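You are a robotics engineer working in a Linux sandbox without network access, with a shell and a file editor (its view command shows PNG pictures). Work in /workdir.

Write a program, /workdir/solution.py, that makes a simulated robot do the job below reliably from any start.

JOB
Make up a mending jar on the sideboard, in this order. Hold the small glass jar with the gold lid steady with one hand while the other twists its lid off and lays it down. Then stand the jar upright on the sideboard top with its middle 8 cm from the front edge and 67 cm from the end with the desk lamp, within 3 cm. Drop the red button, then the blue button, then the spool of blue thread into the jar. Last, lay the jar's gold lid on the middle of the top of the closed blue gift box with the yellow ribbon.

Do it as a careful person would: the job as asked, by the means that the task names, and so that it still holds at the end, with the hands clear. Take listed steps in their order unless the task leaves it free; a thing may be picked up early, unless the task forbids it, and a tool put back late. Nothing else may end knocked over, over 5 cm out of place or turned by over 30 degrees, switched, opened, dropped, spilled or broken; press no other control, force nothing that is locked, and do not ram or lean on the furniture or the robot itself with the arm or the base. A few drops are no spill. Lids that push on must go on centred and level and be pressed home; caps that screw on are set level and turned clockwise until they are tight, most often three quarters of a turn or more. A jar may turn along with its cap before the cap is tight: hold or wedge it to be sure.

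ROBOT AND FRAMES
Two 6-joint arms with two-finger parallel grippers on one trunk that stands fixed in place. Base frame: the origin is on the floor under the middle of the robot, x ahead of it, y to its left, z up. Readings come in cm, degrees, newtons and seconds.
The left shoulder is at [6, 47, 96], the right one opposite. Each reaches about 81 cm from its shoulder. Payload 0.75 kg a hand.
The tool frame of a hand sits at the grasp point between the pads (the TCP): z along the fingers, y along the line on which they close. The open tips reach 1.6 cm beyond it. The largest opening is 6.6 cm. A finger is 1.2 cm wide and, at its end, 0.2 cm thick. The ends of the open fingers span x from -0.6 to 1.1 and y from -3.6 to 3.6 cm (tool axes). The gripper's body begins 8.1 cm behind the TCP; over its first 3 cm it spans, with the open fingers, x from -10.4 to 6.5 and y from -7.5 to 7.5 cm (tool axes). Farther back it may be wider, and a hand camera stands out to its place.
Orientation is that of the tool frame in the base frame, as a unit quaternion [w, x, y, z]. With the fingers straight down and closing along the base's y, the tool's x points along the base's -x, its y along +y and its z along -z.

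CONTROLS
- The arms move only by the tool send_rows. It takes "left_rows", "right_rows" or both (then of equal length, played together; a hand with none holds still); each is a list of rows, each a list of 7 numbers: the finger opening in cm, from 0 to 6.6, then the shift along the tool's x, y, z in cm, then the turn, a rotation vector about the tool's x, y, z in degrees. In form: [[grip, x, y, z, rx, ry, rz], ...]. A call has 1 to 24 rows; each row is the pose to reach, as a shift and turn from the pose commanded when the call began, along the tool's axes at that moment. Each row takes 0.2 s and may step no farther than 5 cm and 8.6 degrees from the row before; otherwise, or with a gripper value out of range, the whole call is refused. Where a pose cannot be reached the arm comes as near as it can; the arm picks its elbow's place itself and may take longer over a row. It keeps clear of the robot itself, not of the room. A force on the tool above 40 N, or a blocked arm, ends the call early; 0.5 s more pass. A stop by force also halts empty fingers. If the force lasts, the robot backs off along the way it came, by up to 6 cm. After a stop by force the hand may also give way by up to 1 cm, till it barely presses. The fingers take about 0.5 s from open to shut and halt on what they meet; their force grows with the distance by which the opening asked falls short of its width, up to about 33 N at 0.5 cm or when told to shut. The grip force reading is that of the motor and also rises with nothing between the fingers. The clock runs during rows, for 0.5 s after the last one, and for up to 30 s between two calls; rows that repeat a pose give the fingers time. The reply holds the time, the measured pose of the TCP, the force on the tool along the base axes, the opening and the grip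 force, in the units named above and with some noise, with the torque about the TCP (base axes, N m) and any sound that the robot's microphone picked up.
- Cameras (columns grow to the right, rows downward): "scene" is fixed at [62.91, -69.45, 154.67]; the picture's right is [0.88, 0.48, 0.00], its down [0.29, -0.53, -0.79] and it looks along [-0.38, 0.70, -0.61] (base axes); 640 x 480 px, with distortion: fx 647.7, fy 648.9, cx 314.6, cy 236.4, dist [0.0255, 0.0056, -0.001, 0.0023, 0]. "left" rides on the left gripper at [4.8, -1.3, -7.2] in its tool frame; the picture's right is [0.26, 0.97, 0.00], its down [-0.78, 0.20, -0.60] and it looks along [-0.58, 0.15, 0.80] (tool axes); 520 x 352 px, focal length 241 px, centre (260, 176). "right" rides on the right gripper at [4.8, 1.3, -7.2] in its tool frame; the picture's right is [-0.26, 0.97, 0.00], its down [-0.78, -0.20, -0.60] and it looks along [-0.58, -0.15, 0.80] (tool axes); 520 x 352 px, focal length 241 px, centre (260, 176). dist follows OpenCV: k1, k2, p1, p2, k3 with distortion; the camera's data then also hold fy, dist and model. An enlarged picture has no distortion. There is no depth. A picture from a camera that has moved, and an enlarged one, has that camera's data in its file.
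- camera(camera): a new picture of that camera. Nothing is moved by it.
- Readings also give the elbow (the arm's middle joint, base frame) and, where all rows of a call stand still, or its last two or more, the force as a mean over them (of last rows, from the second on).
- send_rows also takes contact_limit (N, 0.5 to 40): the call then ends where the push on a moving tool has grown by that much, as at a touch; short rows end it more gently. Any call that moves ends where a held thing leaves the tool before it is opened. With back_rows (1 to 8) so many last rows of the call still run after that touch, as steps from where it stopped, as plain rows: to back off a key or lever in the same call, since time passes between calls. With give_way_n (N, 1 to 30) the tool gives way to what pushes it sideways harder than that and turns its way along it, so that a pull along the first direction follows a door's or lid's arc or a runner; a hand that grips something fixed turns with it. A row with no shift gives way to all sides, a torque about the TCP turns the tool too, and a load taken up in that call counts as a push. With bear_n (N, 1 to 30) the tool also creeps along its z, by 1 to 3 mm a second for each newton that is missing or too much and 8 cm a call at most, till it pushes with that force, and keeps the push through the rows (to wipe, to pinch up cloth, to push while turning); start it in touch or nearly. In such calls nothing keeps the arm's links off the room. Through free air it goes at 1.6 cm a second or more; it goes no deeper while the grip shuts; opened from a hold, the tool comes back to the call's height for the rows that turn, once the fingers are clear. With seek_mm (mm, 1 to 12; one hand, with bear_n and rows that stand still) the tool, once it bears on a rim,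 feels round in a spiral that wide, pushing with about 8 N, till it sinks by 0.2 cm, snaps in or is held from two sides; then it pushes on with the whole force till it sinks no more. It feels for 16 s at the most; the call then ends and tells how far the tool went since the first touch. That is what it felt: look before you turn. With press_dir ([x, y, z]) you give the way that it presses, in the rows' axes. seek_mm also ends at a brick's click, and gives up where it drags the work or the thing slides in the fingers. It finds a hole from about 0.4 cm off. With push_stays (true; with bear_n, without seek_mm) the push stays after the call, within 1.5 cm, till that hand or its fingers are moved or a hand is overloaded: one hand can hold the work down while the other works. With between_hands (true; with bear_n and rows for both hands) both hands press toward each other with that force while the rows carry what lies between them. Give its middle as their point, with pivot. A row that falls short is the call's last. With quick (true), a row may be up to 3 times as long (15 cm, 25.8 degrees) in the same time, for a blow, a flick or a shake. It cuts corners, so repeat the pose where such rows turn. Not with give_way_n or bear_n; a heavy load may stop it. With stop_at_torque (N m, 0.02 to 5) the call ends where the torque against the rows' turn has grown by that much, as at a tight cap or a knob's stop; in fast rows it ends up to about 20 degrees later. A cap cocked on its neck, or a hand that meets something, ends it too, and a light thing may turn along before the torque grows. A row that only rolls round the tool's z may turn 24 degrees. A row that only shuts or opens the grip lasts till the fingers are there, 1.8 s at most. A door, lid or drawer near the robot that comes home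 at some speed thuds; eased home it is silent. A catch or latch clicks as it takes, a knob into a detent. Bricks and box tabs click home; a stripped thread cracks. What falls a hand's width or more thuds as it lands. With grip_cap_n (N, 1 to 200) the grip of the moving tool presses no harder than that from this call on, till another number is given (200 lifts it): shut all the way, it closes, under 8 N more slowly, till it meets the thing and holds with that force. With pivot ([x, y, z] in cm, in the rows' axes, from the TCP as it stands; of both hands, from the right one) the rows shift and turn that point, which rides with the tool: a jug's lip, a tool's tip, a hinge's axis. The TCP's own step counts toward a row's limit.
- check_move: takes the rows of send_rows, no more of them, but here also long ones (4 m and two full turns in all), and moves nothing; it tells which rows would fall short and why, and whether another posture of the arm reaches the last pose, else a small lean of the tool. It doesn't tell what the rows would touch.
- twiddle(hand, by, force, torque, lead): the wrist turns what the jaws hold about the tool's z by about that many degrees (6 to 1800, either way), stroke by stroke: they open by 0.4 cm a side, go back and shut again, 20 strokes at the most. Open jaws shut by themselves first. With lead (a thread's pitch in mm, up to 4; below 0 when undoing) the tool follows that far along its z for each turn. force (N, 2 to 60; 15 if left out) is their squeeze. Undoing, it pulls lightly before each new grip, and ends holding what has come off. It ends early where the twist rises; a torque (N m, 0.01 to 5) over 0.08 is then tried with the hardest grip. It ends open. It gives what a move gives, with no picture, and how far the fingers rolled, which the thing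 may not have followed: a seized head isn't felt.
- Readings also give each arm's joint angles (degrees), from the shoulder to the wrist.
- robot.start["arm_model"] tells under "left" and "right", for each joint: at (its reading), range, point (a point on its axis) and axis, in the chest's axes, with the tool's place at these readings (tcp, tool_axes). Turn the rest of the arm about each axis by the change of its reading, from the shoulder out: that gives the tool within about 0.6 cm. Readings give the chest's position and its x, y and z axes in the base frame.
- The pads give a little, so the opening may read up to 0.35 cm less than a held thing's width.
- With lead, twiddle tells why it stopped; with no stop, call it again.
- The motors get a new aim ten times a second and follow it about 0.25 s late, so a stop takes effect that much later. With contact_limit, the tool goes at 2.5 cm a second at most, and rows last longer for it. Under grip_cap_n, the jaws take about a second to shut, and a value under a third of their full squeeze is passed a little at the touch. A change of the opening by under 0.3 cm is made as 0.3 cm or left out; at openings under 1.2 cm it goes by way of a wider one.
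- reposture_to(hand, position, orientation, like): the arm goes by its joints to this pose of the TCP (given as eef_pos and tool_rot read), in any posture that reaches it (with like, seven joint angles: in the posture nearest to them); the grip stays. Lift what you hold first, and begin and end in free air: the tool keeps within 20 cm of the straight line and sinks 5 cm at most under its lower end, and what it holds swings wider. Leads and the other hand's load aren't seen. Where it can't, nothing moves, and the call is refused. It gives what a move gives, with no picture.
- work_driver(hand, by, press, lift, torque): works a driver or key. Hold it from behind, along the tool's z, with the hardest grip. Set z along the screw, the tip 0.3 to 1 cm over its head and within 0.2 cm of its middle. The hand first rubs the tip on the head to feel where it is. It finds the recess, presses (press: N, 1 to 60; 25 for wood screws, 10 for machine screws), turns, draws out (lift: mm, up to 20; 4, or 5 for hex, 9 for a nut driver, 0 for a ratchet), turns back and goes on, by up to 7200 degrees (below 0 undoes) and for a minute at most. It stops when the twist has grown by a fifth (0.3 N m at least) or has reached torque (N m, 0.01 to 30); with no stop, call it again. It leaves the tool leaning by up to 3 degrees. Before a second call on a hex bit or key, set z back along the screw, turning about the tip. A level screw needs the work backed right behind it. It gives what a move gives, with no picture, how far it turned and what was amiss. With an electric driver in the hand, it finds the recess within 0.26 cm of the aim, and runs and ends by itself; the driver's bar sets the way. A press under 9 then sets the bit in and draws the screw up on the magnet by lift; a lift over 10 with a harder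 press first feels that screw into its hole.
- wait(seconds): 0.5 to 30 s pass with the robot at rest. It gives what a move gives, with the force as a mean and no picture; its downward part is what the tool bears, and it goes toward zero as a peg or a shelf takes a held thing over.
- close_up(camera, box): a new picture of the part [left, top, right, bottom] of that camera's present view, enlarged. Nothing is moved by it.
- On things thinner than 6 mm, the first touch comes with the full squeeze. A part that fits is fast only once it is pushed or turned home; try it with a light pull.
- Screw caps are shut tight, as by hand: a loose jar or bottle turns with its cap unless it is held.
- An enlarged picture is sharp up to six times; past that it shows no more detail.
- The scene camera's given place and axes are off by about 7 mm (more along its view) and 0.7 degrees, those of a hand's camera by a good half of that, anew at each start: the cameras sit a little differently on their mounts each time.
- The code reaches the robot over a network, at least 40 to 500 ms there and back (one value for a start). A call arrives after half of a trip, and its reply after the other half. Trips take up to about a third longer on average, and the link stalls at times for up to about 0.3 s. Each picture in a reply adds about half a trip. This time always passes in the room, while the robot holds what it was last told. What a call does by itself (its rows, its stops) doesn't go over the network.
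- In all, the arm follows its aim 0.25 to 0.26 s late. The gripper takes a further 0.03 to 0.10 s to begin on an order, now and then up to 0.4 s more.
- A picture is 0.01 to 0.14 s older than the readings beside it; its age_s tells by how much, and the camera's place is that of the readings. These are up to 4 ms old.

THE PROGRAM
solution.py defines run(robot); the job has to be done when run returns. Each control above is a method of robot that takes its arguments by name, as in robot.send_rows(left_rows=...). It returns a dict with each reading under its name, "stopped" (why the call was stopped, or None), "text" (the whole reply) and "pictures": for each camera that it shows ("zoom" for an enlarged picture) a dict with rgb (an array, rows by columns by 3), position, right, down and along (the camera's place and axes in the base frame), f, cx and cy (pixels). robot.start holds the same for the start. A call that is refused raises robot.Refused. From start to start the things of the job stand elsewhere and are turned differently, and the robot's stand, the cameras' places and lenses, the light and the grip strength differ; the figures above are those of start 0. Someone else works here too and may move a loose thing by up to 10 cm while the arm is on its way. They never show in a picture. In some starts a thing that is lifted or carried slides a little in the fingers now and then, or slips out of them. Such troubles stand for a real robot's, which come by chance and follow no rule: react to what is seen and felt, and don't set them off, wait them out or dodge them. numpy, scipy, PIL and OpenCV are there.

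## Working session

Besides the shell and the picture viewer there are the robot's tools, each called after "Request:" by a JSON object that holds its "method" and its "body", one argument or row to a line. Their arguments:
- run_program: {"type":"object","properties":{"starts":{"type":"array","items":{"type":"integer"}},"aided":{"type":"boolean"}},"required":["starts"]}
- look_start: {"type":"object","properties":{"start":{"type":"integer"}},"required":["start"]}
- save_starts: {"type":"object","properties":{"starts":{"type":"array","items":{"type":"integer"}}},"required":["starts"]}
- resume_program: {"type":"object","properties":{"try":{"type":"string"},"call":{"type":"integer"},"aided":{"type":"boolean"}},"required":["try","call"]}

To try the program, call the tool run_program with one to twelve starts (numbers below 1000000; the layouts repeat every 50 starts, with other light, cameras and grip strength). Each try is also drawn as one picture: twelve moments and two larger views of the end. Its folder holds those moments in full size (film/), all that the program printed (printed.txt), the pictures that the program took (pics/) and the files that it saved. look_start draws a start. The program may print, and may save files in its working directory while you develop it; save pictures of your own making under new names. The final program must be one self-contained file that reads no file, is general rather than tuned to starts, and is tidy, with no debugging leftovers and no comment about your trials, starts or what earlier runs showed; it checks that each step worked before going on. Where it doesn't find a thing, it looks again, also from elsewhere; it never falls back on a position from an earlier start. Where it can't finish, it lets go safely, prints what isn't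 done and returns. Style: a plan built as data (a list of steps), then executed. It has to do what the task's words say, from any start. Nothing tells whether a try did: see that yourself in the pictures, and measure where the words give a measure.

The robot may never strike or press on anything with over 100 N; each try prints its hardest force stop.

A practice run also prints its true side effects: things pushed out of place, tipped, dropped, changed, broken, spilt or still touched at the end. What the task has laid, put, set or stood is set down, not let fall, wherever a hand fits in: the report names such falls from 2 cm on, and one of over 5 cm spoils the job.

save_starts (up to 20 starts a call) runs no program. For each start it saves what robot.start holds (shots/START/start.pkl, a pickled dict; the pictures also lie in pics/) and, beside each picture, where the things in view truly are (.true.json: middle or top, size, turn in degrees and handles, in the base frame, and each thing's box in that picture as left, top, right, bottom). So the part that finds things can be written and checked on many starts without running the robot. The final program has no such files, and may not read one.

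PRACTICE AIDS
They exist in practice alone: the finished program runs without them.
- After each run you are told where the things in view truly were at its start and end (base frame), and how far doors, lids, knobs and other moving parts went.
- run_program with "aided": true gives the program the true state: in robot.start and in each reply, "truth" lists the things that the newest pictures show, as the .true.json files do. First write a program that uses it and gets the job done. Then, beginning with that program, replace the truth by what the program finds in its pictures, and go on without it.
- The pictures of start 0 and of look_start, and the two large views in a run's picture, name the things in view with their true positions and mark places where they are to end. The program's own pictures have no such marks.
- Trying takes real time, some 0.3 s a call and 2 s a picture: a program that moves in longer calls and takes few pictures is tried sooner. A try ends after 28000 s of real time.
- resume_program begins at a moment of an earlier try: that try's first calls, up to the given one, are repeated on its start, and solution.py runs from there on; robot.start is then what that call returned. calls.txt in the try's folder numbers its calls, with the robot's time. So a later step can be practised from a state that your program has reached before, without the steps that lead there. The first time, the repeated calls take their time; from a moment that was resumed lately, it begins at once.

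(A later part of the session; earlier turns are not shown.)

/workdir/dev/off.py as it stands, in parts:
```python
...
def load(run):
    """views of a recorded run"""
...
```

```bash
cd /workdir && cat src/p2_arm.py src/p4_room.py
```

```text
# ---------------------------------------------------------------- the arms


def finger(opening, side, margin=0.0):
    """The corners of one finger, in tool axes."""
    sections = [(1.53 + margin, -0.14, 0.81, -0.02, 0.29), (-2.5, -1.53, 1.69, 0.36, 1.88),
                (-4.8, -2.4, 2.3, 0.55, 2.75), (-7.6, -2.0, 2.0, 0.55, 2.6)]
    return np.array([(x, side * (opening / 2 + y), z) for z, left, right, inner, outer in sections
                     for x in (left - margin, right + margin) for y in (inner - margin, outer + margin)])


class Arm:
    """One arm: its kinematics, the errors of its readings, and its motions.

    Poses given to and by an arm are true ones, that is, corrected for `offsets`.
    """

    JOINTS = [0, 1, 3, 4, 5, 6]
    STICTION = np.array([0.1, 0.95, 0.35, 0.08, 0.17, 0.08])  # how far each joint trails its aim
    GIRTH = 5.8  # how far the motors stand out from the links' middles

    def __init__(self, robot, side, on_slip):
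        self.robot, self.side = robot, side
        self.on_slip = on_slip  # is told which thing has left the fingers, and where
        self.other = None  # the other arm
        model = robot.start["arm_model"][side]
        chest = np.array(robot.start["chest position"])
        points = np.array(model["point"]) + chest
        tool = pose_of(model["tcp"] + chest, np.array(model["tool_axes"]).T)
        self.shoulder, elbow, wrist = points[1], points[3], points[5]
        self.links = norm(np.diff([self.shoulder, elbow, wrist, tool[:3, 3]], axis=0))
        self.sign = np.sign(model["axis"][0][2])
        self.limits = np.array(model["range"])[self.JOINTS].T
        self.limits[0, 4] = 8  # a straight wrist cannot be steered, so it always bends one way
        self.crook = np.degrees(np.arcsin(6.0 / self.links[0]))  # the upper arm is cranked
        self.tool_to_camera = inverse(tool) @ camera_pose(robot.start["pictures"][side])
        self.offsets = np.zeros(6)  # true joint angles less their readings
        self.mount = np.zeros(6)  # shift and turn of the camera from its stated place
        self.errors = [(self.offsets, (1.2, 0.6, 0.6, 3, 3, 3)),
                       (self.mount, (0.35, 0.35, 0.6, 0.35, 0.35, 0.35))]  # and their usual sizes
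        self.gains = np.ones(3)  # for the camera's red, green and blue
        self.grip = OPEN
        self.holds, self.held_at = None, np.eye(4)  # the name of a held thing, its pose in tool axes
        self.held_width = 0.0
        self.overhead = []  # solids that hang as high as the links
        self.bumps = []  # poses at which the hand has met something unforeseen
        self.read(robot.start)
        self.aim, self.trail = self.joints.copy(), np.zeros(6)

    def forward(self, joints):
        waist, shoulder, elbow, roll, bend, twist = joints
        base = about_z(self.sign * waist)
        forearm = base @ about_y(shoulder + elbow)
        axes = forearm @ about_z(self.sign * roll) @ about_y(bend) @ about_z(self.sign * twist)
        along = np.array([(base @ about_y(shoulder + self.crook))[:, 2], forearm[:, 2], axes[:, 2]])
        return pose_of(self.shoulder + self.links @ along, axes)

    def stretch(self, poses):
        """How far the wrist is from the shoulder at these tool poses."""
        return norm(poses[..., :3, 3] - self.links[2] * poses[..., :3, 2] - self.shoulder)

    def solve(self, pose):
        """The joint angles for a pose, or None if it is too far or too near."""
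        upper, fore, hand = self.links
        wrist = pose[:3, 3] - hand * pose[:3, 2] - self.shoulder
        span = norm(wrist)
        if not 12 < span < upper + fore:
            return None
        waist = np.degrees(np.arctan2(wrist[1], wrist[0]))
        slope = np.degrees(np.arccos(wrist[2] / span))
        first = slope - np.degrees(np.arccos((upper**2 + span**2 - fore**2) / (2 * upper * span)))
        second = slope + np.degrees(np.arccos((fore**2 + span**2 - upper**2) / (2 * fore * span)))
        rest = (about_z(waist) @ about_y(second)).T @ pose[:3, :3]
        bend = np.degrees(np.arccos(np.clip(rest[2, 2], -1, 1)))
        roll = np.degrees(np.arctan2(rest[1, 2], rest[0, 2]))
        twist = np.degrees(np.arctan2(rest[2, 1], -rest[2, 0]))
        return np.array([self.sign * waist, first - self.crook, second - first + self.crook,
                         self.sign * roll, bend, self.sign * twist])

    def posture(self, pose, spare=(4, 3, 4, 8, 8, 8)):
        """The joint angles for a pose, or None unless each is within its limits with that to spare."""
        joints = self.solve(pose)
        if joints is None or np.any((joints < self.limits[0] + spare) | (joints > self.limits[1] - spare)):
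            return None
        return joints

    def strain(self, pose, near=None):
        """How awkward a pose is for the arm, and how far for its wrist from the joint angles `near`."""
        stretch = self.stretch(pose)
        joints = self.posture(pose) if stretch < 58.8 else None
        if joints is None or (headroom := self.headroom(joints)) < 0:
            return np.inf
        roll, bend, twist = np.abs(joints[3:])
        swing = 0 if near is None else np.abs(joints - near)[3:].sum()
        return (0.1 * max(stretch - 54, 0) + 0.002 * (roll + twist + swing) + 0.02 * max(30 - bend, 0)
                + 0.3 * max(1.5 - headroom, 0) + 0.2 * max(15 - self.from_bumps(pose), 0))

    def headroom(self, joints):
        """How much room the elbow, forearm and wrist have at these joint angles."""
        waist, shoulder, elbow = joints[:3]
        slopes = np.radians([shoulder, shoulder + self.crook, shoulder + elbow])
        knee, upper, fore = np.c_[np.sin(slopes), np.zeros(3), np.cos(slopes)]
        points = [self.links[0] * knee, *(self.links[0] * upper + np.arange(0, 35, 3)[:, None] * fore)]
        points = carry(pose_of(self.shoulder, about_z(self.sign * waist)), points)
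        return min((solid.distance(points).min() for solid in self.overhead), default=np.inf) - self.GIRTH

    def from_bumps(self, pose):
        """How far a pose is, by shift and turn, from where the hand has met something."""
        return min((np.dot(gap(pose, bump), (1, 0.2)) for bump in self.bumps), default=np.inf)

    def covers(self, place):
        """Whether a place on the top is near enough to work at."""
        return norm(place - self.shoulder) < 72

    def drawn_in(self, pose, stretch=56.0):
        """A pose brought toward the shoulder, at its height, till it is in easy reach."""
        while self.stretch(pose) > stretch:
            pose = shifted(pose, 0.01 * (self.shoulder - pose[:3, 3]) * [1, 1, 0])
        return pose

    def heading_to(self, point):
        return np.degrees(np.arctan2(*(point - self.shoulder)[1::-1]))

    def read(self, reply):
        side = self.side
        axes = Rotation.from_quat(reply[side + "_tool_rot"], scalar_first=True).as_matrix()
        coarse = np.array(reply[side + "_joint angles"])[self.JOINTS]
        fine = self.solve(pose_of(reply[side + "_eef_pos"], axes))
        self.joints = fine if fine is not None and np.abs(fine - coarse).max() < 0.6 else coarse
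        self.width = reply[side + "_width"]

    @property
    def true_joints(self):
        return self.joints + self.offsets

    @property
    def pose(self):
        return self.forward(self.true_joints)

    @property
    def camera(self):
        """The pose of the hand's camera, in tool axes."""
        return self.tool_to_camera @ nudge(self.mount)

    def follow(self, path):
        """Go through these true joint angles, one a row, leading each joint by what it trails."""
        at = self.true_joints
        sag = self.aim - at - self.trail * self.STICTION
        aims = [self.aim]
        for joints in path:
            self.trail = np.clip(self.trail + (joints - at) / 0.05, -1, 1)
            last, aim, at = aims[-1], joints + sag + self.trail * self.STICTION, joints
            distance, angle = gap(self.forward(last), self.forward(aim))
            elbow_pace = max(0.1 * (last[2] - 28), 1.5)  # haste in a stretched arm reads as a force
            parts = int(max(distance / 4.5, angle / 8.0, abs(aim - last)[2] / elbow_pace)) + 1
            aims += [last + (aim - last) * k / parts for k in range(1, parts + 1)]
        try:
            for first in range(1, len(aims), 24):
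                self.send(aims[first:first + 24])
        except Bump:
            self.back_off(aims)
            raise

    def back_off(self, aims):
        """Note where the hand has met something, and go a little way back along these aims."""
        self.bumps.append(self.pose)
        reached = np.argmin(norm(np.array(aims) - self.joints))
        with suppress(Bump, self.robot.Refused):
            self.send(aims[max(reached - 3, 0):reached + 1][::-1])

    def send(self, aims):
        """Send a row for each of these aims of the joints; a stop on the way is a Trouble."""
        origin = inverse(self.forward(self.aim))
        steps = [origin @ self.forward(aim) for aim in aims]
        rows = [[float(v) for v in (self.grip, *step[:3, 3], *turn_of(step))] for step in steps]
        reply = self.robot.send_rows(**{self.side + "_rows": rows})
        self.read(reply)
        self.other.read(reply)
        self.aim = aims[-1]
        behind, _ = gap(self.forward(self.aim), self.forward(self.joints))
        short = "out of reach" in reply["text"] or behind > 5
        if short or "commanded pose is now" in reply["text"]:
            self.aim, self.trail = self.joints.copy(), np.zeros(6)
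        self.check_load()
        self.other.check_load()
        if reply["stopped"]:
            raise Bump(f"the {self.side} hand was stopped on its way")
        if short:
            raise Trouble(f"the {self.side} hand has fallen short")

    def check_load(self):
        """Tell from the fingers' opening whether the held thing has slid or slipped out."""
        if not self.holds or abs(self.width - self.held_width) < 0.35:
            return
        name = self.holds
        self.read(self.robot.wait(seconds=1.0))
        if self.width > self.held_width / 2:
            self.held_width = self.width
            raise Trouble(f"the {name} has slid in the fingers")
        self.holds = None
        self.on_slip(name, (self.pose @ self.held_at)[:3, 3])
        raise Trouble(f"the {name} has slipped out of the fingers")

    def reachable(self, poses):
        """The joint angles for these poses, up to the first one that the arm does not reach."""
        return list(takewhile(lambda joints: joints is not None, (self.posture(pose, 1) for pose in poses)))

    def line(self, start, target, step):
        """The joint angles along a straight way from joint angles `start` to a pose, or None."""
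        origin = self.forward(start)
        distance, angle = gap(origin, target)
        swing = turn_of(inverse(origin) @ target)
        count = int(max(distance / step, angle / (2.5 * step))) + 1
        path = [start]
        for share in np.arange(1, count + 1) / count:
            position = origin[:3, 3] + share * (target - origin)[:3, 3]
            joints = self.posture(pose_of(position, origin[:3, :3] @ turn(share * swing)), 1)
            if joints is None or np.abs(joints - path[-1]).max() > 30:
                return None
            path.append(joints)
        return path[1:]

    def arc(self, start, end, step=3.0):
        """The joint angles along an even turn of all joints, eased in and out."""
        samples = [self.forward(start + share * (end - start)) for share in np.linspace(0, 1, 9)]
        distance, angle = np.sum([gap(*pair) for pair in zip(samples, samples[1:])], axis=0)
        count = int(1.35 * max(distance / step, angle / (2.2 * step))) + 2
        shares = np.arange(1, count + 1) / count
        shares = 0.4 * shares + 0.6 * (1 - np.cos(np.pi * shares)) / 2
        return [start + share * (end - start) for share in shares]

    def move(self, target, step=1.5):
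        """Go straight to a pose, `step` cm a row."""
        path = self.line(self.true_joints, target, step)
        if path is None:
            raise Trouble(f"the {self.side} hand cannot reach where it has to go")
        self.follow(path)

    def settle(self, target, step=1.5, within=0.12):
        """Go straight to a pose and take out what friction and sag leave."""
        for attempt in range(6):
            distance, angle = gap(self.pose, target)
            if distance < within and angle < 1:
                break
            keep_axes = attempt > 0 and angle < 1
            self.move(pose_of(target[:3, 3], self.pose[:3, :3]) if keep_axes else target, step)
            D('   settle', attempt, self.pose[:3, 3] - target[:3, 3], gap(self.pose, target)[1].round(1))

    def touch_down(self, target):
        """Lower the hand onto a pose, on till it feels what lies under it, and ease the push."""
        self.settle(shifted(target, 0.5 * UP), 0.7)
        for depth in (0.35, 0.75, 1.15):
            below = shifted(target, -depth * UP)
            self.move(below, 0.3)
            D('   touch', depth, self.pose[:3, 3] - target[:3, 3])
            if self.pose[2, 3] > below[2, 3] + 0.25:
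                self.send([self.aim + 0.7 * (self.true_joints - self.solve(below))])
                return

    def roll(self, angle, rise):
        """Turn the hand about its fingers, drawing it back by `rise` meanwhile."""
        start, shares = self.pose, np.linspace(0, 1, int(abs(angle) / 7) + 2)[1:]
        self.follow(self.reachable(spun(backed(start, share * rise), share * angle) for share in shares))

    def wipe(self, shift, press=2.1):
        """Press on what the hand touches and shift it, unless the hand is stopped or slides off it."""
        start, lead, trail = self.pose, self.aim - self.joints, self.trail

        def along(way):
            shares = np.linspace(0, 1, int(norm(way) / 0.5) + 2)[1:]
            return self.reachable(shifted(start, share * way) for share in shares)

        with suppress(Trouble):
            self.follow(along(-press * UP))  # from here on the push counts as sag, and so is kept
            path = along(shift)
            while path and self.pose[2, 3] > start[2, 3] - 0.4:
                self.follow(path[:6])
                path = path[6:]
                D('wiped', self.pose[:3, 3] - start[:3, 3], shift)
        eased, self.trail = self.joints + lead, trail
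        self.send([(self.aim + eased) / 2, eased])

        """Open or shut the fingers where the hand is; returns the opening that they reach."""
        self.grip = float(np.clip(opening, 0, OPEN))
        self.send([self.aim] * 2)
        return self.width

    def rest(self):
        reply = self.robot.wait(seconds=0.5)
        self.read(reply)
        self.other.read(reply)
        self.check_load()



# ---------------------------------------------------------------- keeping clear

@dataclass
class Solid:
    """A box, or a cylinder about z, between two corners given in a frame."""
    frame: np.ndarray
    low: tuple
    high: tuple
    round: bool = False

    def distance(self, points):
        low, high = np.array(self.low), np.array(self.high)
        local = np.abs(carry(inverse(self.frame), points) - (low + high) / 2)
        half = (high - low) / 2
        if self.round:
            beyond = np.stack([norm(local[..., :2]) - half[0], local[..., 2] - half[2]], axis=-1)
        else:
            beyond = local - half
        return norm(np.maximum(beyond, 0)) + np.minimum(beyond.max(-1), 0)

    def skin(self, spacing):
        """Points spread over its faces."""
        if self.round:
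            heights = np.linspace(self.low[2], self.high[2], int(self.high[2] / spacing) + 2)
            return carry(self.frame, np.concatenate([ring(self.high[0], z, 12) for z in heights]))
        axes = [np.linspace(a, b, int((b - a) / spacing) + 2) for a, b in zip(self.low, self.high)]
        points = np.stack(np.meshgrid(*axes), axis=-1).reshape(-1, 3)
        return carry(self.frame, points[np.any((points == self.low) | (points == self.high), axis=1)])


CYLINDERS = {"red button": (BUTTON_R, BUTTON_H), "blue button": (BUTTON_R, BUTTON_H),
             "spool": (SPOOL_R, SPOOL_H), "lid": (LID_R, LID_H), "jar": (JAR_R, JAR_H),
             "closed jar": (JAR_R, CLOSED_JAR_H)}
BOW = (-0.8, -4.7, GIFT_H), (0.8, 4.7, BOW_H)
BOXES = {
    "gift box": [((-GIFT_BODY, -GIFT_BODY, 0), (GIFT_BODY, GIFT_BODY, 7.1)), BOW,
                 ((-GIFT_HALF, -GIFT_HALF, 7.1), (GIFT_HALF, GIFT_HALF, GIFT_H))],
    "cash box": [((-8.2, -12.2, 0), (8.2, 12.2, 8.2)), ((-0.8, -5.5, 8.2), (0.8, 5.5, 9.4)),
                 ((-12.0, -0.3, 2.6), (-8.2, 0.3, 4.7)), ((-8.9, -3.2, 5.4), (-8.2, 3.2, 6.8))],
    "till": [((-16.5, -17, 0), (16.5, 17, 15)), ((-2, -17, 15), (16.5, 17, 21))],
    "corner": [((0, -22, 0), (42, 0, 50)), ((42, -140, -80), (60, 0, 100))],  # lamp and wall
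}
LAMP_SHADE = (2.4, -18.5, 31), (16.4, -4.5, 45)  # from the corner
ROBOT_PLATE = Solid(np.eye(4), (-30, -65, 70), (20, 65, PLATE_Z))


def solids_of(name, pose):
    if name in CYLINDERS:
        radius, height = CYLINDERS[name]
        return [Solid(pose, (-radius, -radius, 0), (radius, radius, height), round=True)]
    return [Solid(pose, low, high) for low, high in BOXES[name]]


def body_solids(arm, pose):
    """A gripper's rail, wrist and two cameras."""
    return [Solid(pose, (-2.7, -7.5, -10.7), (2.2, 7.5, -8.1)),
            Solid(pose, (-2.5, -2.5, -23), (2.5, 2.5, -10.7)),
            Solid(pose @ arm.tool_to_camera, (-0.8, -0.8, -1.6), (0.8, 0.8, 0)),
            Solid(pose @ pose_of((-8.45, 0, -10.5), about_y(25)), (-2.3, -2.5, -2.6), (2.3, 2.5, 0))]


def finger_slices(opening):
    """The corners of cuts through both fingers, from the tips back."""
    slices = []
    for side in (-1, 1):
        sections = finger(opening, side).reshape(-1, 4, 3)
        slices.append([one + share * (other - one) for one, other in zip(sections, sections[1:])
                       for share in (0, 0.2, 0.45, 0.7)])
    return np.array(slices)


def hand_solids(arm):
    """A hand where it is now."""
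    cuts = finger_slices(arm.width)
    pieces = [side[k:k + 3].reshape(-1, 3) for side in cuts for k in range(0, len(side) - 1, 2)]
    return body_solids(arm, arm.pose) + [Solid(arm.pose, each.min(0), each.max(0)) for each in pieces]


def load_solids(arm, pose):
    """What a hand at a pose holds."""
    return solids_of(arm.holds, pose @ arm.held_at) if arm.holds else []


def hand_points(arm, *openings):
    """Points spread over a hand with its fingers at these openings, in tool axes."""
    cuts = np.concatenate([finger_slices(opening) for opening in openings])
    return np.concatenate([cuts.reshape(-1, 3), cuts[:, :, 1::2].mean(2).reshape(-1, 3)]
                          + [solid.skin(1.8) for solid in body_solids(arm, np.eye(4))])


def clearance(poses, points, solids):
    """For each tool pose, how far the points stay from the solids, and the hand from the top."""
    poses = np.array(poses)
    placed = points @ poses[:, :3, :3].transpose(0, 2, 1) + poses[:, None, :3, 3]
    least = np.minimum(placed[:, points[:, 2] < -3.5, 2].min(1) - TOP_Z, 5.0)
    for solid in solids:
        near = solid.distance(poses[:, :3, 3] - 9 * poses[:, :3, 2]) < 21
        if near.any():
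            least[near] = np.minimum(least[near], solid.distance(placed[near]).min(1))
    return least
```

```bash
cd /workdir && cat src/p6_job.py && cat dev/hook.py dev/restore.py
```

```text
# ---------------------------------------------------------------- what the robot knows and can do

class Workplace:
    """The robot, and what it has seen of the sideboard."""

    def __init__(self, robot):
        self.robot = robot
        self.left, self.right = Arm(robot, "left", self.lose), Arm(robot, "right", self.lose)
        self.left.other, self.right.other = self.right, self.left
        self.scene = FixedCamera()
        self.things = {}  # by name, the pose of the middle of its foot
        self.astray = {}  # by name, where a thing was when it got lost
        self.places = self.bare = None  # the map of the top

    @property
    def arms(self):
        return self.left, self.right

    def lose(self, name, place):
        self.things.pop(name, None)
        self.astray[name] = place

    def look(self, owner):
        name = "scene" if owner is self.scene else owner.side
        if owner is not self.scene:
            owner.rest()
        return View(self.robot.camera(camera=name)["pictures"][name], owner)

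    def standing(self, but=None):
        """The solids of all that stands about, but for one thing."""
        if "corner" not in self.things:
            return [ROBOT_PLATE, Solid(np.eye(4), (22, -90, 0), (90, 90, TOP_Z + 22))]
        return [ROBOT_PLATE] + [solid for name, pose in self.things.items() if name != but
                                for solid in solids_of(name, pose)]

    def ways(self, arm, target):
        """Ways to a pose, as lists of joint angles, from the most direct to the highest."""
        start, end = arm.true_joints, arm.posture(target)
        if end is None:
            return

        def across(first, last):
            pose = arm.forward(last)
            straight = arm.line(first, pose, 2.0)
            if straight and np.abs(np.diff([first] + straight + [last], axis=0)).max() < 9:
                if gap(arm.forward(first), pose)[0] < 40:
                    yield straight
            yield arm.arc(first, last)

        yield from across(start, end)
        low = min(arm.pose[2, 3], target[2, 3])
        detours = product((0, 6, 12), (0, 9, 18), (0, 1.5, 3, 5, 8, 12, 17, 23, 30), (0, 20))
        for back, short, rise, slant in sorted(detours, key=sum)[1:]:
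            upward = turn([-arm.sign * slant, 0, 0]) @ UP / np.cos(np.radians(slant))  # toward the middle
            high = [arm.drawn_in(shifted(pose, upward * max(min(low + rise, 118) - pose[2, 3], 0)), 57.5)
                    for pose in (backed(arm.pose, back), backed(target, short))]
            up, down = arm.line(start, high[0], 2.0), arm.line(end, high[1], 2.0)
            if up and down:
                yield from (up + way + down[-2::-1] + [end] for way in across(up[-1], down[-1]))

    def room_along(self, arm, poses):
        """How much room the arm, the hand and its load have at each of these poses."""
        points = np.concatenate([hand_points(arm, max(arm.width, arm.grip))]
                                + [solid.skin(1.8) for solid in load_solids(arm, np.eye(4))])
        solids = self.standing() + hand_solids(arm.other) + load_solids(arm.other, arm.other.pose)
        lowest = np.min([carry(pose, points)[:, 2] for pose in poses], axis=1)
        headroom = [arm.headroom(arm.solve(pose)) + 0.8 for pose in poses]
        return np.min([clearance(poses, points, solids), lowest - TOP_Z, headroom], axis=0)

    def lift(self, arm, start):
        """Raise a hand a little from a pose: straight up, unless there is more room on a slant."""
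        ways = np.concatenate([[2 * UP], *(ring(aside, 2, 12) for aside in (0.7, 1.6, 3, 4.5))])
        ways = np.array([way for way in ways if arm.posture(shifted(start, way), 2) is not None] or [0 * UP])
        shares = np.array([0.25, 0.5, 0.75, 1])
        rooms = self.room_along(arm, [shifted(start, share * way) for way in ways for share in shares])
        lack = np.maximum(1.5 * shares - rooms.reshape(-1, len(shares)), 0)
        best = np.argmin(np.sum(lack**2, axis=1) + 0.03 * norm(ways))
        D('lift', ways[best], lack[best])
        arm.settle(shifted(start, ways[best]), 0.7, within=0.5)

    def travel(self, arm, target):
        """Take a hand through free air to a pose."""
        options = []
        for way in self.ways(arm, target):
            poses = [arm.pose] + [arm.forward(joints) for joints in way]
            room = self.room_along(arm, poses)
            along = np.r_[0, np.cumsum([np.dot(gap(*pair), (1, 0.2)) for pair in zip(poses, poses[1:])])]
            wanted = np.minimum(room[0] + 0.1 * along, room[-1] + 0.1 * (along[-1] - along))
            spare = np.min(room - np.minimum(wanted, 1.8 if arm.holds else 2.5))
            apart = [min(arm.from_bumps(pose), 6) for pose in poses]
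            spare -= 0.4 * (min(apart[0], apart[-1]) - min(apart))
            if room.min() > min(room[0], room[-1], 0.8) - 0.3:
                options.append((spare, way))
                if spare > -0.3:
                    break
        if not options:
            self.lift(arm, arm.pose)
            raise Trouble(f"the {arm.side} hand finds no free way")
        spare, way = max(options, key=lambda option: option[0])
        D('travel', arm.side, target[:3, 3], len(options), round(spare, 1), way[-1].round())
        arm.follow(way)

    def park(self, arm):
        heading = 55 * arm.sign
        home = pose_of(arm.shoulder + about_z(heading) @ [18, 0, 18], pointing(heading, 0))
        if gap(arm.pose, home)[0] > 4:
            self.travel(arm, home)

    def view_of(self, arm, spot, swing, lean, roll, height=SURVEY_HEIGHT):
        """Take a hand's camera to where it sees a spot clear of the fingers, and look."""
        axes = pointing(arm.heading_to(spot) + swing, lean, roll)
        camera = pose_of(axes=axes) @ arm.camera
        sight = camera[:3, :3] @ [0, -0.33, 1]
        position = spot + sight * (height + camera[2, 3] - spot[2]) / sight[2] - camera[:3, 3]
        pose = arm.drawn_in(pose_of(position, axes))
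        if arm.strain(pose) == np.inf:
            raise Trouble(f"the {arm.side} hand cannot get to where it is to look from")
        self.travel(arm, pose)
        return self.look(arm)

    def hiders(self, name):
        """The corners of things that could be taken for this one, or are held before it."""
        alike = ("gift box", "spool") if name == "blue button" else ()
        poses = {other: self.things[other] for other in alike if other in self.things}
        for arm in self.arms:
            if arm.holds not in (None, name):
                poses[arm.holds] = arm.pose @ arm.held_at
        return [carry(pose, np.concatenate(SHAPES[other].parts)) for other, pose in poses.items()]

    def map_known_things(self):
        """Count the top as bare under what is known, so that the map shows only unknown things."""
        places = carry(self.things["corner"], self.places + 0.2 * UP)
        for name in set(self.things) - {"corner"}:
            self.bare[solids_of(name, self.things[name])[0].distance(places) < 1] = 1

    def look_round(self):
        """Pictures of the sideboard from many sides, and about where the gift box stands."""
        views = [View(self.robot.start["pictures"][name], owner)
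                 for name, owner in (("left", self.left), ("right", self.right), ("scene", self.scene))]
        for arm in self.arms:
            out = (arm.pose[:3, 3] - arm.shoulder) * [1, 1, 0]
            arm.move(shifted(arm.pose, out * (16 / norm(out) - 1) + UP), 3)
            self.park(arm)
        views.append(self.look(self.scene))
        balance(views[2:])
        ahead = np.array([45.0, 0.0, TOP_Z])
        place, score = search(views[2:], SHAPES["gift box"], ahead, 45)
        middle = place if score > 0.5 else ahead
        for arm in self.arms:
            for spot, *posture in SURVEY[arm.side]:
                views.append(self.view_of(arm, middle + (*spot, 0), *posture))
            balance([view for view in views if view.owner is arm])
            self.park(arm)
        return views, middle

    def find_things(self, views, middle):
        """Find the things of the job, and from them how far the arms and cameras are off."""
        finger_misfits = [find_mount([view for view in views if view.owner is arm]) for arm in self.arms]
        landmarks = {}
        for name, height in LANDMARKS.items():
            for some in ([view for view in views if not view.on_hand], views):
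                place, score = search(some, SHAPES[name], np.r_[middle[:2], height], 45)
                if score > 0.6:
                    landmarks[name] = pose_of(place)
                    break
        if "gift box" not in landmarks:
            raise Trouble("the gift box is nowhere to be seen")
        self.things, self.astray = roughly_calibrate(views, landmarks), {}
        for name in (*LANDMARKS, "blue button"):
            level = np.r_[middle[:2], LANDMARKS.get(name, TOP_Z)]
            place, score = search(views, SHAPES[name], level, 45, self.hiders(name))
            D(name, place, round(score, 1))
            if score > 1.2:
                self.things[name] = pose_of(place)
            elif name != "gift box":
                self.lose(name, middle)
        self.things = finely_calibrate(views, self.things, finger_misfits)
        D('calib', self.left.offsets, self.left.mount, self.right.offsets, self.right.mount)

    def map_top(self, views):
        """Find the top's corner, which parts of the top are bare, and the big things on it."""
        corner, clear = find_corner(views, self.things["gift box"][:3, 3])
        if clear < 0.1:
            raise Trouble("the sideboard's edges are not to be seen")
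        hiders = [carry(pose, block(solid.low, solid.high))
                  for name, pose in self.things.items() for solid in solids_of(name, pose)]
        self.things["corner"] = corner
        for arm in self.arms:
            arm.overhead = [Solid(corner, *LAMP_SHADE, round=True)]
        self.places, self.bare = bare_map(views, corner, hiders)
        self.map_known_things()
        for name, size, sides in (("cash box", (16.2, 24.2), (-1, 1)), ("till", (33, 34), (1,))):
            place, score = find_footprint(self.places, self.bare, *size, sides)
            D(name, score)
            if score > 0.25:
                self.things[name] = corner @ pose_of(place)
                self.map_known_things()
        if "cash box" in self.things:
            self.things["cash box"], _ = fit(views, SHAPES["cash box"], self.things["cash box"],
                                             (1, 1, 0, 0, 0, 2), 1.5)
        D({name: (pose[:3, 3], turn_of(pose)[2].round(1)) for name, pose in self.things.items()}, clear)


# ---- DEV ONLY
import pickle as _pickle, time as _time, traceback as _tb
np.set_printoptions(precision=2, suppress=True, linewidth=200)
class _Rec:
    def __init__(s, robot):
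        s._r = robot; s.start = robot.start; s.Refused = robot.Refused; s.log = []; s.truth = {}
        s._note(robot.start)
    def _note(s, r):
        for t in r.get('truth') or []:
            s.truth.setdefault(t['name'], []).append(t)
    def __getattr__(s, name):
        f = getattr(s._r, name)
        def g(**kw):
            r = f(**kw); s.log.append((name, kw, r)); s._note(r)
            if r.get('stopped'): D('STOP', len(s.log), name, r['stopped'])
            return r
        return g
_LINES = []
def D(*a):
    _LINES.append(' '.join(str(x) for x in a))
_run = run
def run(robot):
    rec = _Rec(robot); t = _time.process_time()
    globals()['REC'] = rec
    try:
        _run(rec)
    except Exception:
        D(_tb.format_exc()); print(_tb.format_exc()[-200:])
    finally:
        D('cpu', round(_time.process_time() - t), 'calls', len(rec.log))
        open('dbg.txt', 'w').write('\n'.join(_LINES) + '\n')
        _pickle.dump((robot.start, rec.log), open('rec.pkl', 'wb')); _pickle.dump(_SNAPS, open('snaps.pkl', 'wb'))
def TRUTH(name):
    key = {'red button': 'coat button', 'blue button': 'coat button', 'spool': 'thread spool', 'lid': 'small honey jar lid', 'jar': 'small honey jar', 'closed jar': 'small honey jar', 'gift box': 'gift box'}[name]
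    for _, _, r in REC.log[::-1]:
        if r.get('pictures'):
            return [(t['centre'][:2], t['foot_top_z'][0], t['tilt']) for t in r.get('truth') or [] if t['name'] == key]

_SNAPS = []
def SNAP(job, what):
    import copy
    arms = {a.side: {k: v for k, v in a.__dict__.items() if k not in ('robot', 'other', 'errors', 'on_slip', 'overhead')} for a in (job.left, job.right)}
    rest = {k: v for k, v in job.__dict__.items() if k not in ('robot', 'left', 'right', 'scene', 'places')}
    if rest['bare'] is not None: rest['bare'] = rest['bare'].astype(np.float16)
    _SNAPS.append(copy.deepcopy((what, len(REC.log) + globals().get('CALL0', 0), arms, np.r_[job.scene.mount, job.scene.gains], rest)))
    return _SNAPS[-1][1]

def restore(robot, snap):
    what, call, arms, mount, rest = snap
    job = Job.__new__(Job); job.__dict__.update(rest); job.robot = robot
    for side, d in arms.items():
        a = Arm.__new__(Arm); a.__dict__.update(d); a.robot = robot; a.on_slip = job.lose; a.__dict__.setdefault('gains', np.ones(3)); a.__dict__.setdefault('bumps', []); setattr(job, side, a)
        a.errors = [(a.offsets, (1.2, 0.6, 0.6, 3, 3, 3)), (a.mount, (0.35, 0.35, 0.6, 0.35, 0.35, 0.35))]
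    job.left.other, job.right.other = job.right, job.left
    job.scene = FixedCamera(); job.scene.mount[:] = mount[:6]; job.scene.gains = mount[6:] if len(mount) > 6 else np.ones(3)
    if job.bare is not None:
        job.bare = job.bare.astype(np.float32); job.places = grid(np.arange(-2, 44, MAP_STEP), np.arange(-140, 0, MAP_STEP), 0)
    return job
_restore0 = restore
def restore(robot, snap):
    job = _restore0(robot, snap)
    for a in job.arms: a.overhead = [Solid(job.things['corner'], *LAMP_SHADE, round=True)] if 'corner' in job.things else []
    return job
```

```bash
cd /workdir && ls runs | tail -12; awk '/drop the red/{f=1} f' runs/058_start191/dbg.txt | cut -c1-200 | head -120; python3 -c "
import pickle
print([(s[0],s[1]) for s in pickle.load(open('runs/058_start191/snaps.pkl','rb'))])"
```

```text
055_start47
055_start48
055_start49
056_start141
056_start148
056_start198
056_start91
056_start98
058_start118
058_start141
058_start191
058_start91
== drop the red button into the jar 131
touch plan None -inf
TROUBLE no hand can get at the red button 131
== drop the red button into the jar 131
touch plan None -inf
TROUBLE no hand can get at the red button 131
== drop the red button into the jar 131
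touch plan None -inf
touch plan ('right', array([ 0.57,  0.55, -0.61]), np.float64(1.0198174610542052), np.float64(0.9037328563968469)) -inf
push plan 4 1.5000000000000009 1.4999999999999973 -inf -inf
touch plan ('right', array([ 0.62,  0.44, -0.64]), np.float64(1.6248396571002148), np.float64(0.792320398607117)) -inf
drag 0.7 [-8.15  0.23  0.  ]
push plan 6 1.2331661899474198 1.4444784842813378 -inf 1.6248396571002148
touch plan ('right', array([ 0.63,  0.43, -0.64]), np.float64(1.6767553436902756), np.float64(0.7868868631299668)) -inf
drag 1 [-7.14  2.23  0.  ]
push plan 8 0.8377042271457737 1.281707514846782 -inf 1.6767553436902756
touch plan ('left', array([ 0.75, -0.04, -0.66]), np.float64(1.6005934078411999), np.float64(0.6020033313802726)) -inf
drag 1 [-5.15  0.22  0.  ]
push plan 10 0.2746932481388651 0.9821228571828655 -inf 1.6135121719799903
travel right [48.23 -4.79 92.16] 1 0.6 [ 39.  32.  76.  25.  43. -69.]
   settle 0 [ 0.09 -0.12 -0.03] 0.2
travel right [ 16.32 -32.25 114.01] 1 1.4 [ 55. -31. 103.   0. 108.   0.]
travel left [ 42.82  17.44 106.  ] 1 2.5 [ 39.  24.  57.   0. 100.   2.]
travel left [ 42.82  29.64 106.  ] 1 0.0 [ 17.   1.  91.  17.  76. -57.]
pushed 6 [49.91 13.9  80.  ] [50.02 14.13 80.  ] [0.   0.   0.68] 0.9166666666666666 [([50.1, 14.2], 80.0, 0)]
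touch plan ('right', array([ 0.63,  0.44, -0.64]), np.float64(1.6271268805334467), np.float64(0.78726738114574)) -inf
drag 0.7 [-9.15  0.23  0.  ]
travel left [ 16.32  32.27 114.01] 1 0.0 [ 55. -31. 103.   0. 108.  -0.]
travel right [54.87  1.07 86.62] 1 0.0 [ 47.  48.  67. -31.  19.   0.]
   settle 0 [ 0.02 -0.16 -1.06] 1.0
   settle 1 [0.04 0.05 0.2 ] 0.5
spot red button [59.61  4.09 80.  ] [-0.35 -0.18  0.  ] 0.98 [([60.0, 4.3], 80.0, 0), ([35.7, -5.4], 80.0, 0)]
   settle 0 [-0.03  0.13  0.89] 0.8
   settle 1 [ 0.13  0.1  -0.03] 1.1
   settle 2 [ 0.06 -0.15 -0.08] 0.3
spot red button [59.56  4.04 80.  ] [-0.05 -0.05  0.  ] 0.9 [([60.0, 4.3], 80.0, 0), ([35.7, -5.4], 80.0, 0)]
   settle 0 [-0.07  0.01 -0.07] 0.1
   touch 0.35 [ 0.1   0.14 -0.1 ]
wiped [-2.42 -0.63 -0.5 ] [-6.41  0.16  0.  ]
clings red button 0.62 0.57 2.28 3.4
spot red button [59.53  4.11 80.  ] [2.25 0.55 0.  ] 0.93 [([59.9, 4.3], 80.0, 0), ([35.7, -5.4], 80.0, 0)]
touch plan ('right', array([ 0.61,  0.44, -0.66]), np.float64(1.6114431143625128), np.float64(0.7439127166608146)) -inf
drag 0.7 [-8.72  0.39  0.  ]
travel right [54.86  0.9  86.63] 1 0.0 [ 47.  47.  67. -31.  19.   1.]
   settle 0 [ 0.02 -0.04  0.05] 0.2
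spot red button [59.56  4.08 80.  ] [ 0.03 -0.03  0.  ] 0.97 [([59.9, 4.3], 80.0, 0), ([35.7, -5.4], 80.0, 0)]
   settle 0 [-0.08  0.02 -0.15] 0.3
spot red button [59.45  4.   80.  ] [-0.12 -0.08  0.  ] 0.78 [([59.9, 4.3], 80.0, 0), ([35.7, -5.4], 80.0, 0)]
   settle 0 [ 0.04 -0.04 -0.14] 0.1
   settle 1 [ 0.07 -0.01  0.05] 0.2
   touch 0.35 [ 0.06  0.06 -0.05]
wiped [-2.42 -0.31 -0.45] [-6.11  0.27  0.  ]
clings red button 0.24 0.23 0.74 1.4
spot red button [57.97  4.1  80.  ] [0.92 0.37 0.  ] 0.98 [([58.2, 4.2], 80.0, 180), ([35.7, -5.4], 80.0, 0)]
touch plan ('right', array([ 0.53,  0.46, -0.71]), np.float64(1.6447393624792381), np.float64(0.6390871291427419)) -inf
drag 0.7 [-7.16  0.4   0.  ]
travel right [53.97  0.78 87.07] 1 -0.1 [ 46.  46.  66. -13.  23. -16.]
spot red button [57.99  4.09 80.  ] [ 0.02 -0.01  0.  ] 0.95 [([58.2, 4.2], 80.0, 180), ([35.7, -5.4], 80.0, 0)]
   settle 0 [0.08 0.01 0.82] 0.4
   settle 1 [0.1  0.08 0.2 ] 0.9
spot red button [57.94  4.03 80.  ] [-0.05 -0.05  0.  ] 0.98 [([58.2, 4.2], 80.0, 180), ([35.7, -5.4], 80.0, 0)]
   settle 0 [-0.05 -0.01 -0.16] 0.4
   settle 1 [0.09 0.07 0.22] 0.3
   settle 2 [-0.01 -0.12 -0.37] 0.6
   settle 3 [-0.04 -0.13 -0.3 ] 0.8
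   settle 4 [-0.07 -0.05 -0.1 ] 0.7
   settle 5 [0.03 0.08 0.26] 0.5
   touch 0.35 [0.06 0.15 0.17]
wiped [-2.42 -0.07 -0.05] [-5.01  0.28  0.  ]
wiped [-4.76 -0.14 -0.46] [-5.01  0.28  0.  ]
clings red button 0.0 0.23 1.64 0.9
spot red button [53.18  4.01 80.  ] [0. 0. 0.] 0.0 [([55.6, 4.2], 79.8, 90), ([35.7, -5.4], 80.0, 0)]
TROUBLE the red button is not where it was 219
== drop the red button into the jar 219
travel right [ 36.38 -10.87 106.  ] 1 0.0 [ 50.  24.  57.  -0. 100.   2.]
spot jar [43.   -5.93 80.  ] [ 0.03 -0.02  0.  ] 1.0 [([43.2, -5.8], 80.0, 0)]
in jar red button 0.0
travel right [ 38.92 -22.46 106.  ] 1 2.5 [ 29.   1.  91.  17.  76. -56.]
spot jar [43.06 -6.02 80.  ] [ 0.06 -0.09  0.  ] 1.0 [([43.2, -5.8], 80.0, 0)]
in jar red button 0.0
travel right [ 32.99  -5.7  106.  ] 1 2.5 [ 60.  24.  58.  -8.  93. 111.]
spot jar [43.03 -5.89 80.  ] [-0.03  0.13  0.  ] 1.0 [([43.2, -5.8], 80.0, 0)]
in jar red button 0.0
travel right [ 16.32 -32.25 114.01] 1 2.5 [ 55. -31. 103.  -0. 108.  -0.]
travel left [ 39.87  14.48 106.  ] 1 2.5 [44. 23. 58. -0. 99.  1.]
travel left [ 47.58  20.34 106.  ] 1 2.5 [ 27.  18.  68.  16.  81. -51.]
travel left [ 37.61   9.06 106.  ] 1 2.5 [ 53.  24.  58.  -8.  92. 110.]
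  level red button [56.23  4.18 80.  ] [0. 0. 1.] [0.25 0.   0.   0.7 ]
  leaning red button [55.47  4.22 80.9 ] [ 0.35 -0.09  0.93] [0.06 0.13 0.   1.  ]
recognise red button [56.23  4.18 80.  ] [0. 0. 1.] [0.25 0.   0.   0.7 ] [([55.6, 4.2], 79.8, 90), ([35.7, -5.4], 80.0, 0)]
touch plan ('right', array([ 0.48,  0.49, -0.73]), np.float64(1.6323944328097442), np.float64(0.5685893422135746)) -inf
drag 0.45 [-5.42  0.32  0.  ]
travel left [ 16.32  32.27 114.01] 1 2.5 [ 55. -31. 103.  -0. 108.  -0.]
travel right [52.71  0.62 87.25] 1 0.0 [ 46.  44.  68.  -1.  24. -30.]
   settle 0 [ 0.21 -0.12 -0.68] 0.5
spot red button [56.5   4.37 80.  ] [0.27 0.19 0.  ] 0.21 [([55.6, 4.2], 79.8, 90), ([35.7, -5.4], 80.0, 0)]
TROUBLE the red button is not where it was 250
== drop the red button into the jar 250
travel right [ 36.44 -10.85 106.  ] 1 0.0 [ 50.  24.  56.  -0. 100.   2.]
spot jar [42.97 -5.96 80.  ] [-0.05 -0.07  0.  ] 1.0 [([43.2, -5.8], 80.0, 0)]
in jar red button 0.0
travel right [ 38.97 -22.44 106.  ] 1 2.5 [ 29.   1.  91.  17.  76. -56.]
spot jar [43.03 -5.98 80.  ] [ 0.05 -0.02  0.  ] 1.0 [([43.2, -5.8], 80.0, 0)]
in jar red button 0.0
travel right [ 33.04  -5.68 106.  ] 1 2.5 [ 60.  24.  58.  -8.  93. 111.]
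spot jar [43.03 -5.89 80.  ] [0.  0.1 0. ] 1.0 [([43.2, -5.8], 80.0, 0)]
in jar red button 0.0
travel right [ 16.32 -32.25 114.01] 1 2.5 [ 55. -31. 103.   0. 108.  -0.]
travel left [ 41.04  15.89 106.  ] 1 2.5 [42. 23. 58.  0. 99.  1.]
travel left [ 50.29  20.47 106.  ] 1 2.5 [ 25.  23.  61.  15.  84. -50.]
travel left [ 39.35  10.27 106.  ] 1 2.5 [ 51.  24.  57.  -8.  93. 110.]
  level red button [56.22  4.16 80.  ] [0. 0. 1.] [0.19 0.   0.   0.64]
  leaning red button [55.66  4.2  80.53] [ 0.41 -0.1   0.91] [0.06 0.14 0.   1.  ]
recognise red button [55.66  4.2  80.53] [ 0.41 -0.1   0.91] [0.06 0.14 0.   1.  ] [([55.6, 4.2], 79.8, 90), ([35.7, -5.4], 80.0, 0)]
touch plan ('right', array([ 0.48,  0.48, -0.74]), np.float64(1.8942373762027698), np.float64(0.5287032217080322)) -inf
drag 0.45 [-4.85  0.3  -0.53]
travel left [ 16.32  32.27 114.01] 1 2.5 [ 55. -31. 103.  -0. 108.   0.]
travel right [53.71  2.24 89.24] 1 0.1 [ 46.  47.  59.  -3.  31. -21.]
   settle 0 [ 0.16 -0.1  -0.92] 0.4
   settle 1 [0.06 0.11 0.32] 0.3
[('survey the sideboard', 0), ('see that the small things can be got at', 42), ('hold the jar steady', 42), ('twist its lid off', 61), ('lay the lid down', 78), ('stand the jar on its spot', 94), ('drop the red button into the jar', 131), ('drop the red button into the jar', 131), ('drop the red button into the jar', 131), ('drop the red button into the jar', 219), ('drop the red button into the jar', 250), ('drop the red button into the jar', 290), ('drop the red button into the jar', 295)]
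```

```bash
cd /workdir && cat dev/u17.py; cat dev/off.py | head -60; grep -n "wiped" runs/058_start91/dbg.txt runs/058_start141/dbg.txt | cut -c1-120; sed -n 150,175p runs/058_start191/calls.txt | cut -c1-160
```

```text
exec(open('/workdir/dev/off.py').read())
d='/workdir/runs/'+sys.argv[1];job=job_at(sys.argv[1]);st,log=pickle.load(open(d+'/rec.pkl','rb'));a=job.left
print(a.limits)
for i,(n,kw,r) in enumerate(log):
    if 'left_eef_pos' in r: a.read(r)
    if int(sys.argv[2])<=i+1<=int(sys.argv[3]):
        b=[(t['centre'],t['tilt']) for t in r.get('truth') or [] if t['name']=='coat button' and t['centre'][1]>0]
        print(i+1,n[:6],len(kw.get('left_rows',[])),a.pose[:3,3],a.true_joints[:3].round(),'w',a.width,r.get('left_force'),b,'STOP' if r.get('stopped') else '')
# offline harness
import sys,pickle,glob,json,os,time
sys.path.insert(0,'/workdir/dev'); from mont import mont; from truth import *
for f in sorted(glob.glob('/workdir/src/p*.py')): exec(compile(open(f).read(),f,'exec'))
np.set_printoptions(precision=2,suppress=True,linewidth=200)
class Fake:
    def __init__(s,st): s.start=st
def start_of(s): return pickle.load(open(f'/workdir/shots/{s}/start.pkl','rb'))
def draw(view,outs=(),pts=(),k=1.):
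    im=cv2.resize(view.rgb[...,::-1],None,fx=k,fy=k,interpolation=cv2.INTER_CUBIC).copy()
    for o in outs:
        for u in o.pixels: cv2.circle(im,tuple(int(v) for v in (u*k-.5)*16),12,(0,255,0),-1,cv2.LINE_AA,4)
    for U in pts:
        for u in np.clip(U,-1e3,3e3): cv2.circle(im,tuple(int(v) for v in (u*k-.5)*16),12,(255,0,255),-1,cv2.LINE_AA,4)
    return im
def D(*a): print(*a)
def load(run):
    """views of a recorded run"""
    st,log=pickle.load(open(f'/workdir/runs/{run}/rec.pkl','rb'));rb=Fake(st)
    own={'left':Arm(rb,'left',None),'right':Arm(rb,'right',None),'scene':FixedCamera()}
    views=[View(st['pictures'][c],own[c]) for c in own]
    for v in views: v.call=0;v.truth=st.get('truth')
    for i,(n,kw,r) in enumerate(log):
        if 'left_eef_pos' in r: own['left'].read(r);own['right'].read(r)
        for k,p in (r.get('pictures') or {}).items():
            v=View(p,own[kw['camera']]);v.call=i+1;v.truth=r.get('truth');views.append(v)
    return own,views,log
def TRUTH(n): return ''

def SNAP(*a): return ''
exec(open('/workdir/dev/restore.py').read())
def job_at(run,call=None):
    snaps=pickle.load(open(f'/workdir/runs/{run}/snaps.pkl','rb'))
    return restore(None,snaps[-1] if call is None else [s for s in snaps if s[1]==call][0])
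def views_of(run):
    """job (last snapshot) and all views of a run, calibrated; view.call = call number"""
    job=job_at(run);st,log=pickle.load(open(f'/workdir/runs/{run}/rec.pkl','rb'));own={'left':job.left,'right':job.right,'scene':job.scene};views=[]
    for i,(n,kw,r) in enumerate(log):
        if 'left_eef_pos' in r: job.left.read(r);job.right.read(r)
        for k,p in (r.get('pictures') or {}).items():
            v=View(p,own[kw['camera']]);v.call=i+1;v.truth=r.get('truth');views.append(v)
    return job,views
runs/058_start91/dbg.txt:143:wiped [-2.46 -1.01 -0.46] [-4.9  -0.68  0.  ]
runs/058_start91/dbg.txt:239:wiped [-2.58  0.02  0.03] [-5.84 -0.06 -0.34]
runs/058_start91/dbg.txt:240:wiped [-5.65 -0.09  0.05] [-5.84 -0.06 -0.34]
150 289.6 s wait
151 289.7 s camera
152 289.8 s camera
153 291.9 s send_rows
154 292.8 s send_rows
155 293.6 s send_rows
156 294.6 s wait
157 294.7 s camera
158 296.7 s send_rows
159 297.9 s send_rows
160 298.6 s send_rows
161 300.2 s send_rows
162 303.0 s send_rows
163 303.9 s send_rows
164 304.9 s send_rows
165 306.1 s send_rows
166 307.1 s wait
167 307.2 s camera
168 308.7 s send_rows
169 309.8 s wait
170 309.8 s camera
171 316.9 s send_rows
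172 317.7 s send_rows
173 318.7 s wait
174 318.8 s camera
175 318.9 s camera
```

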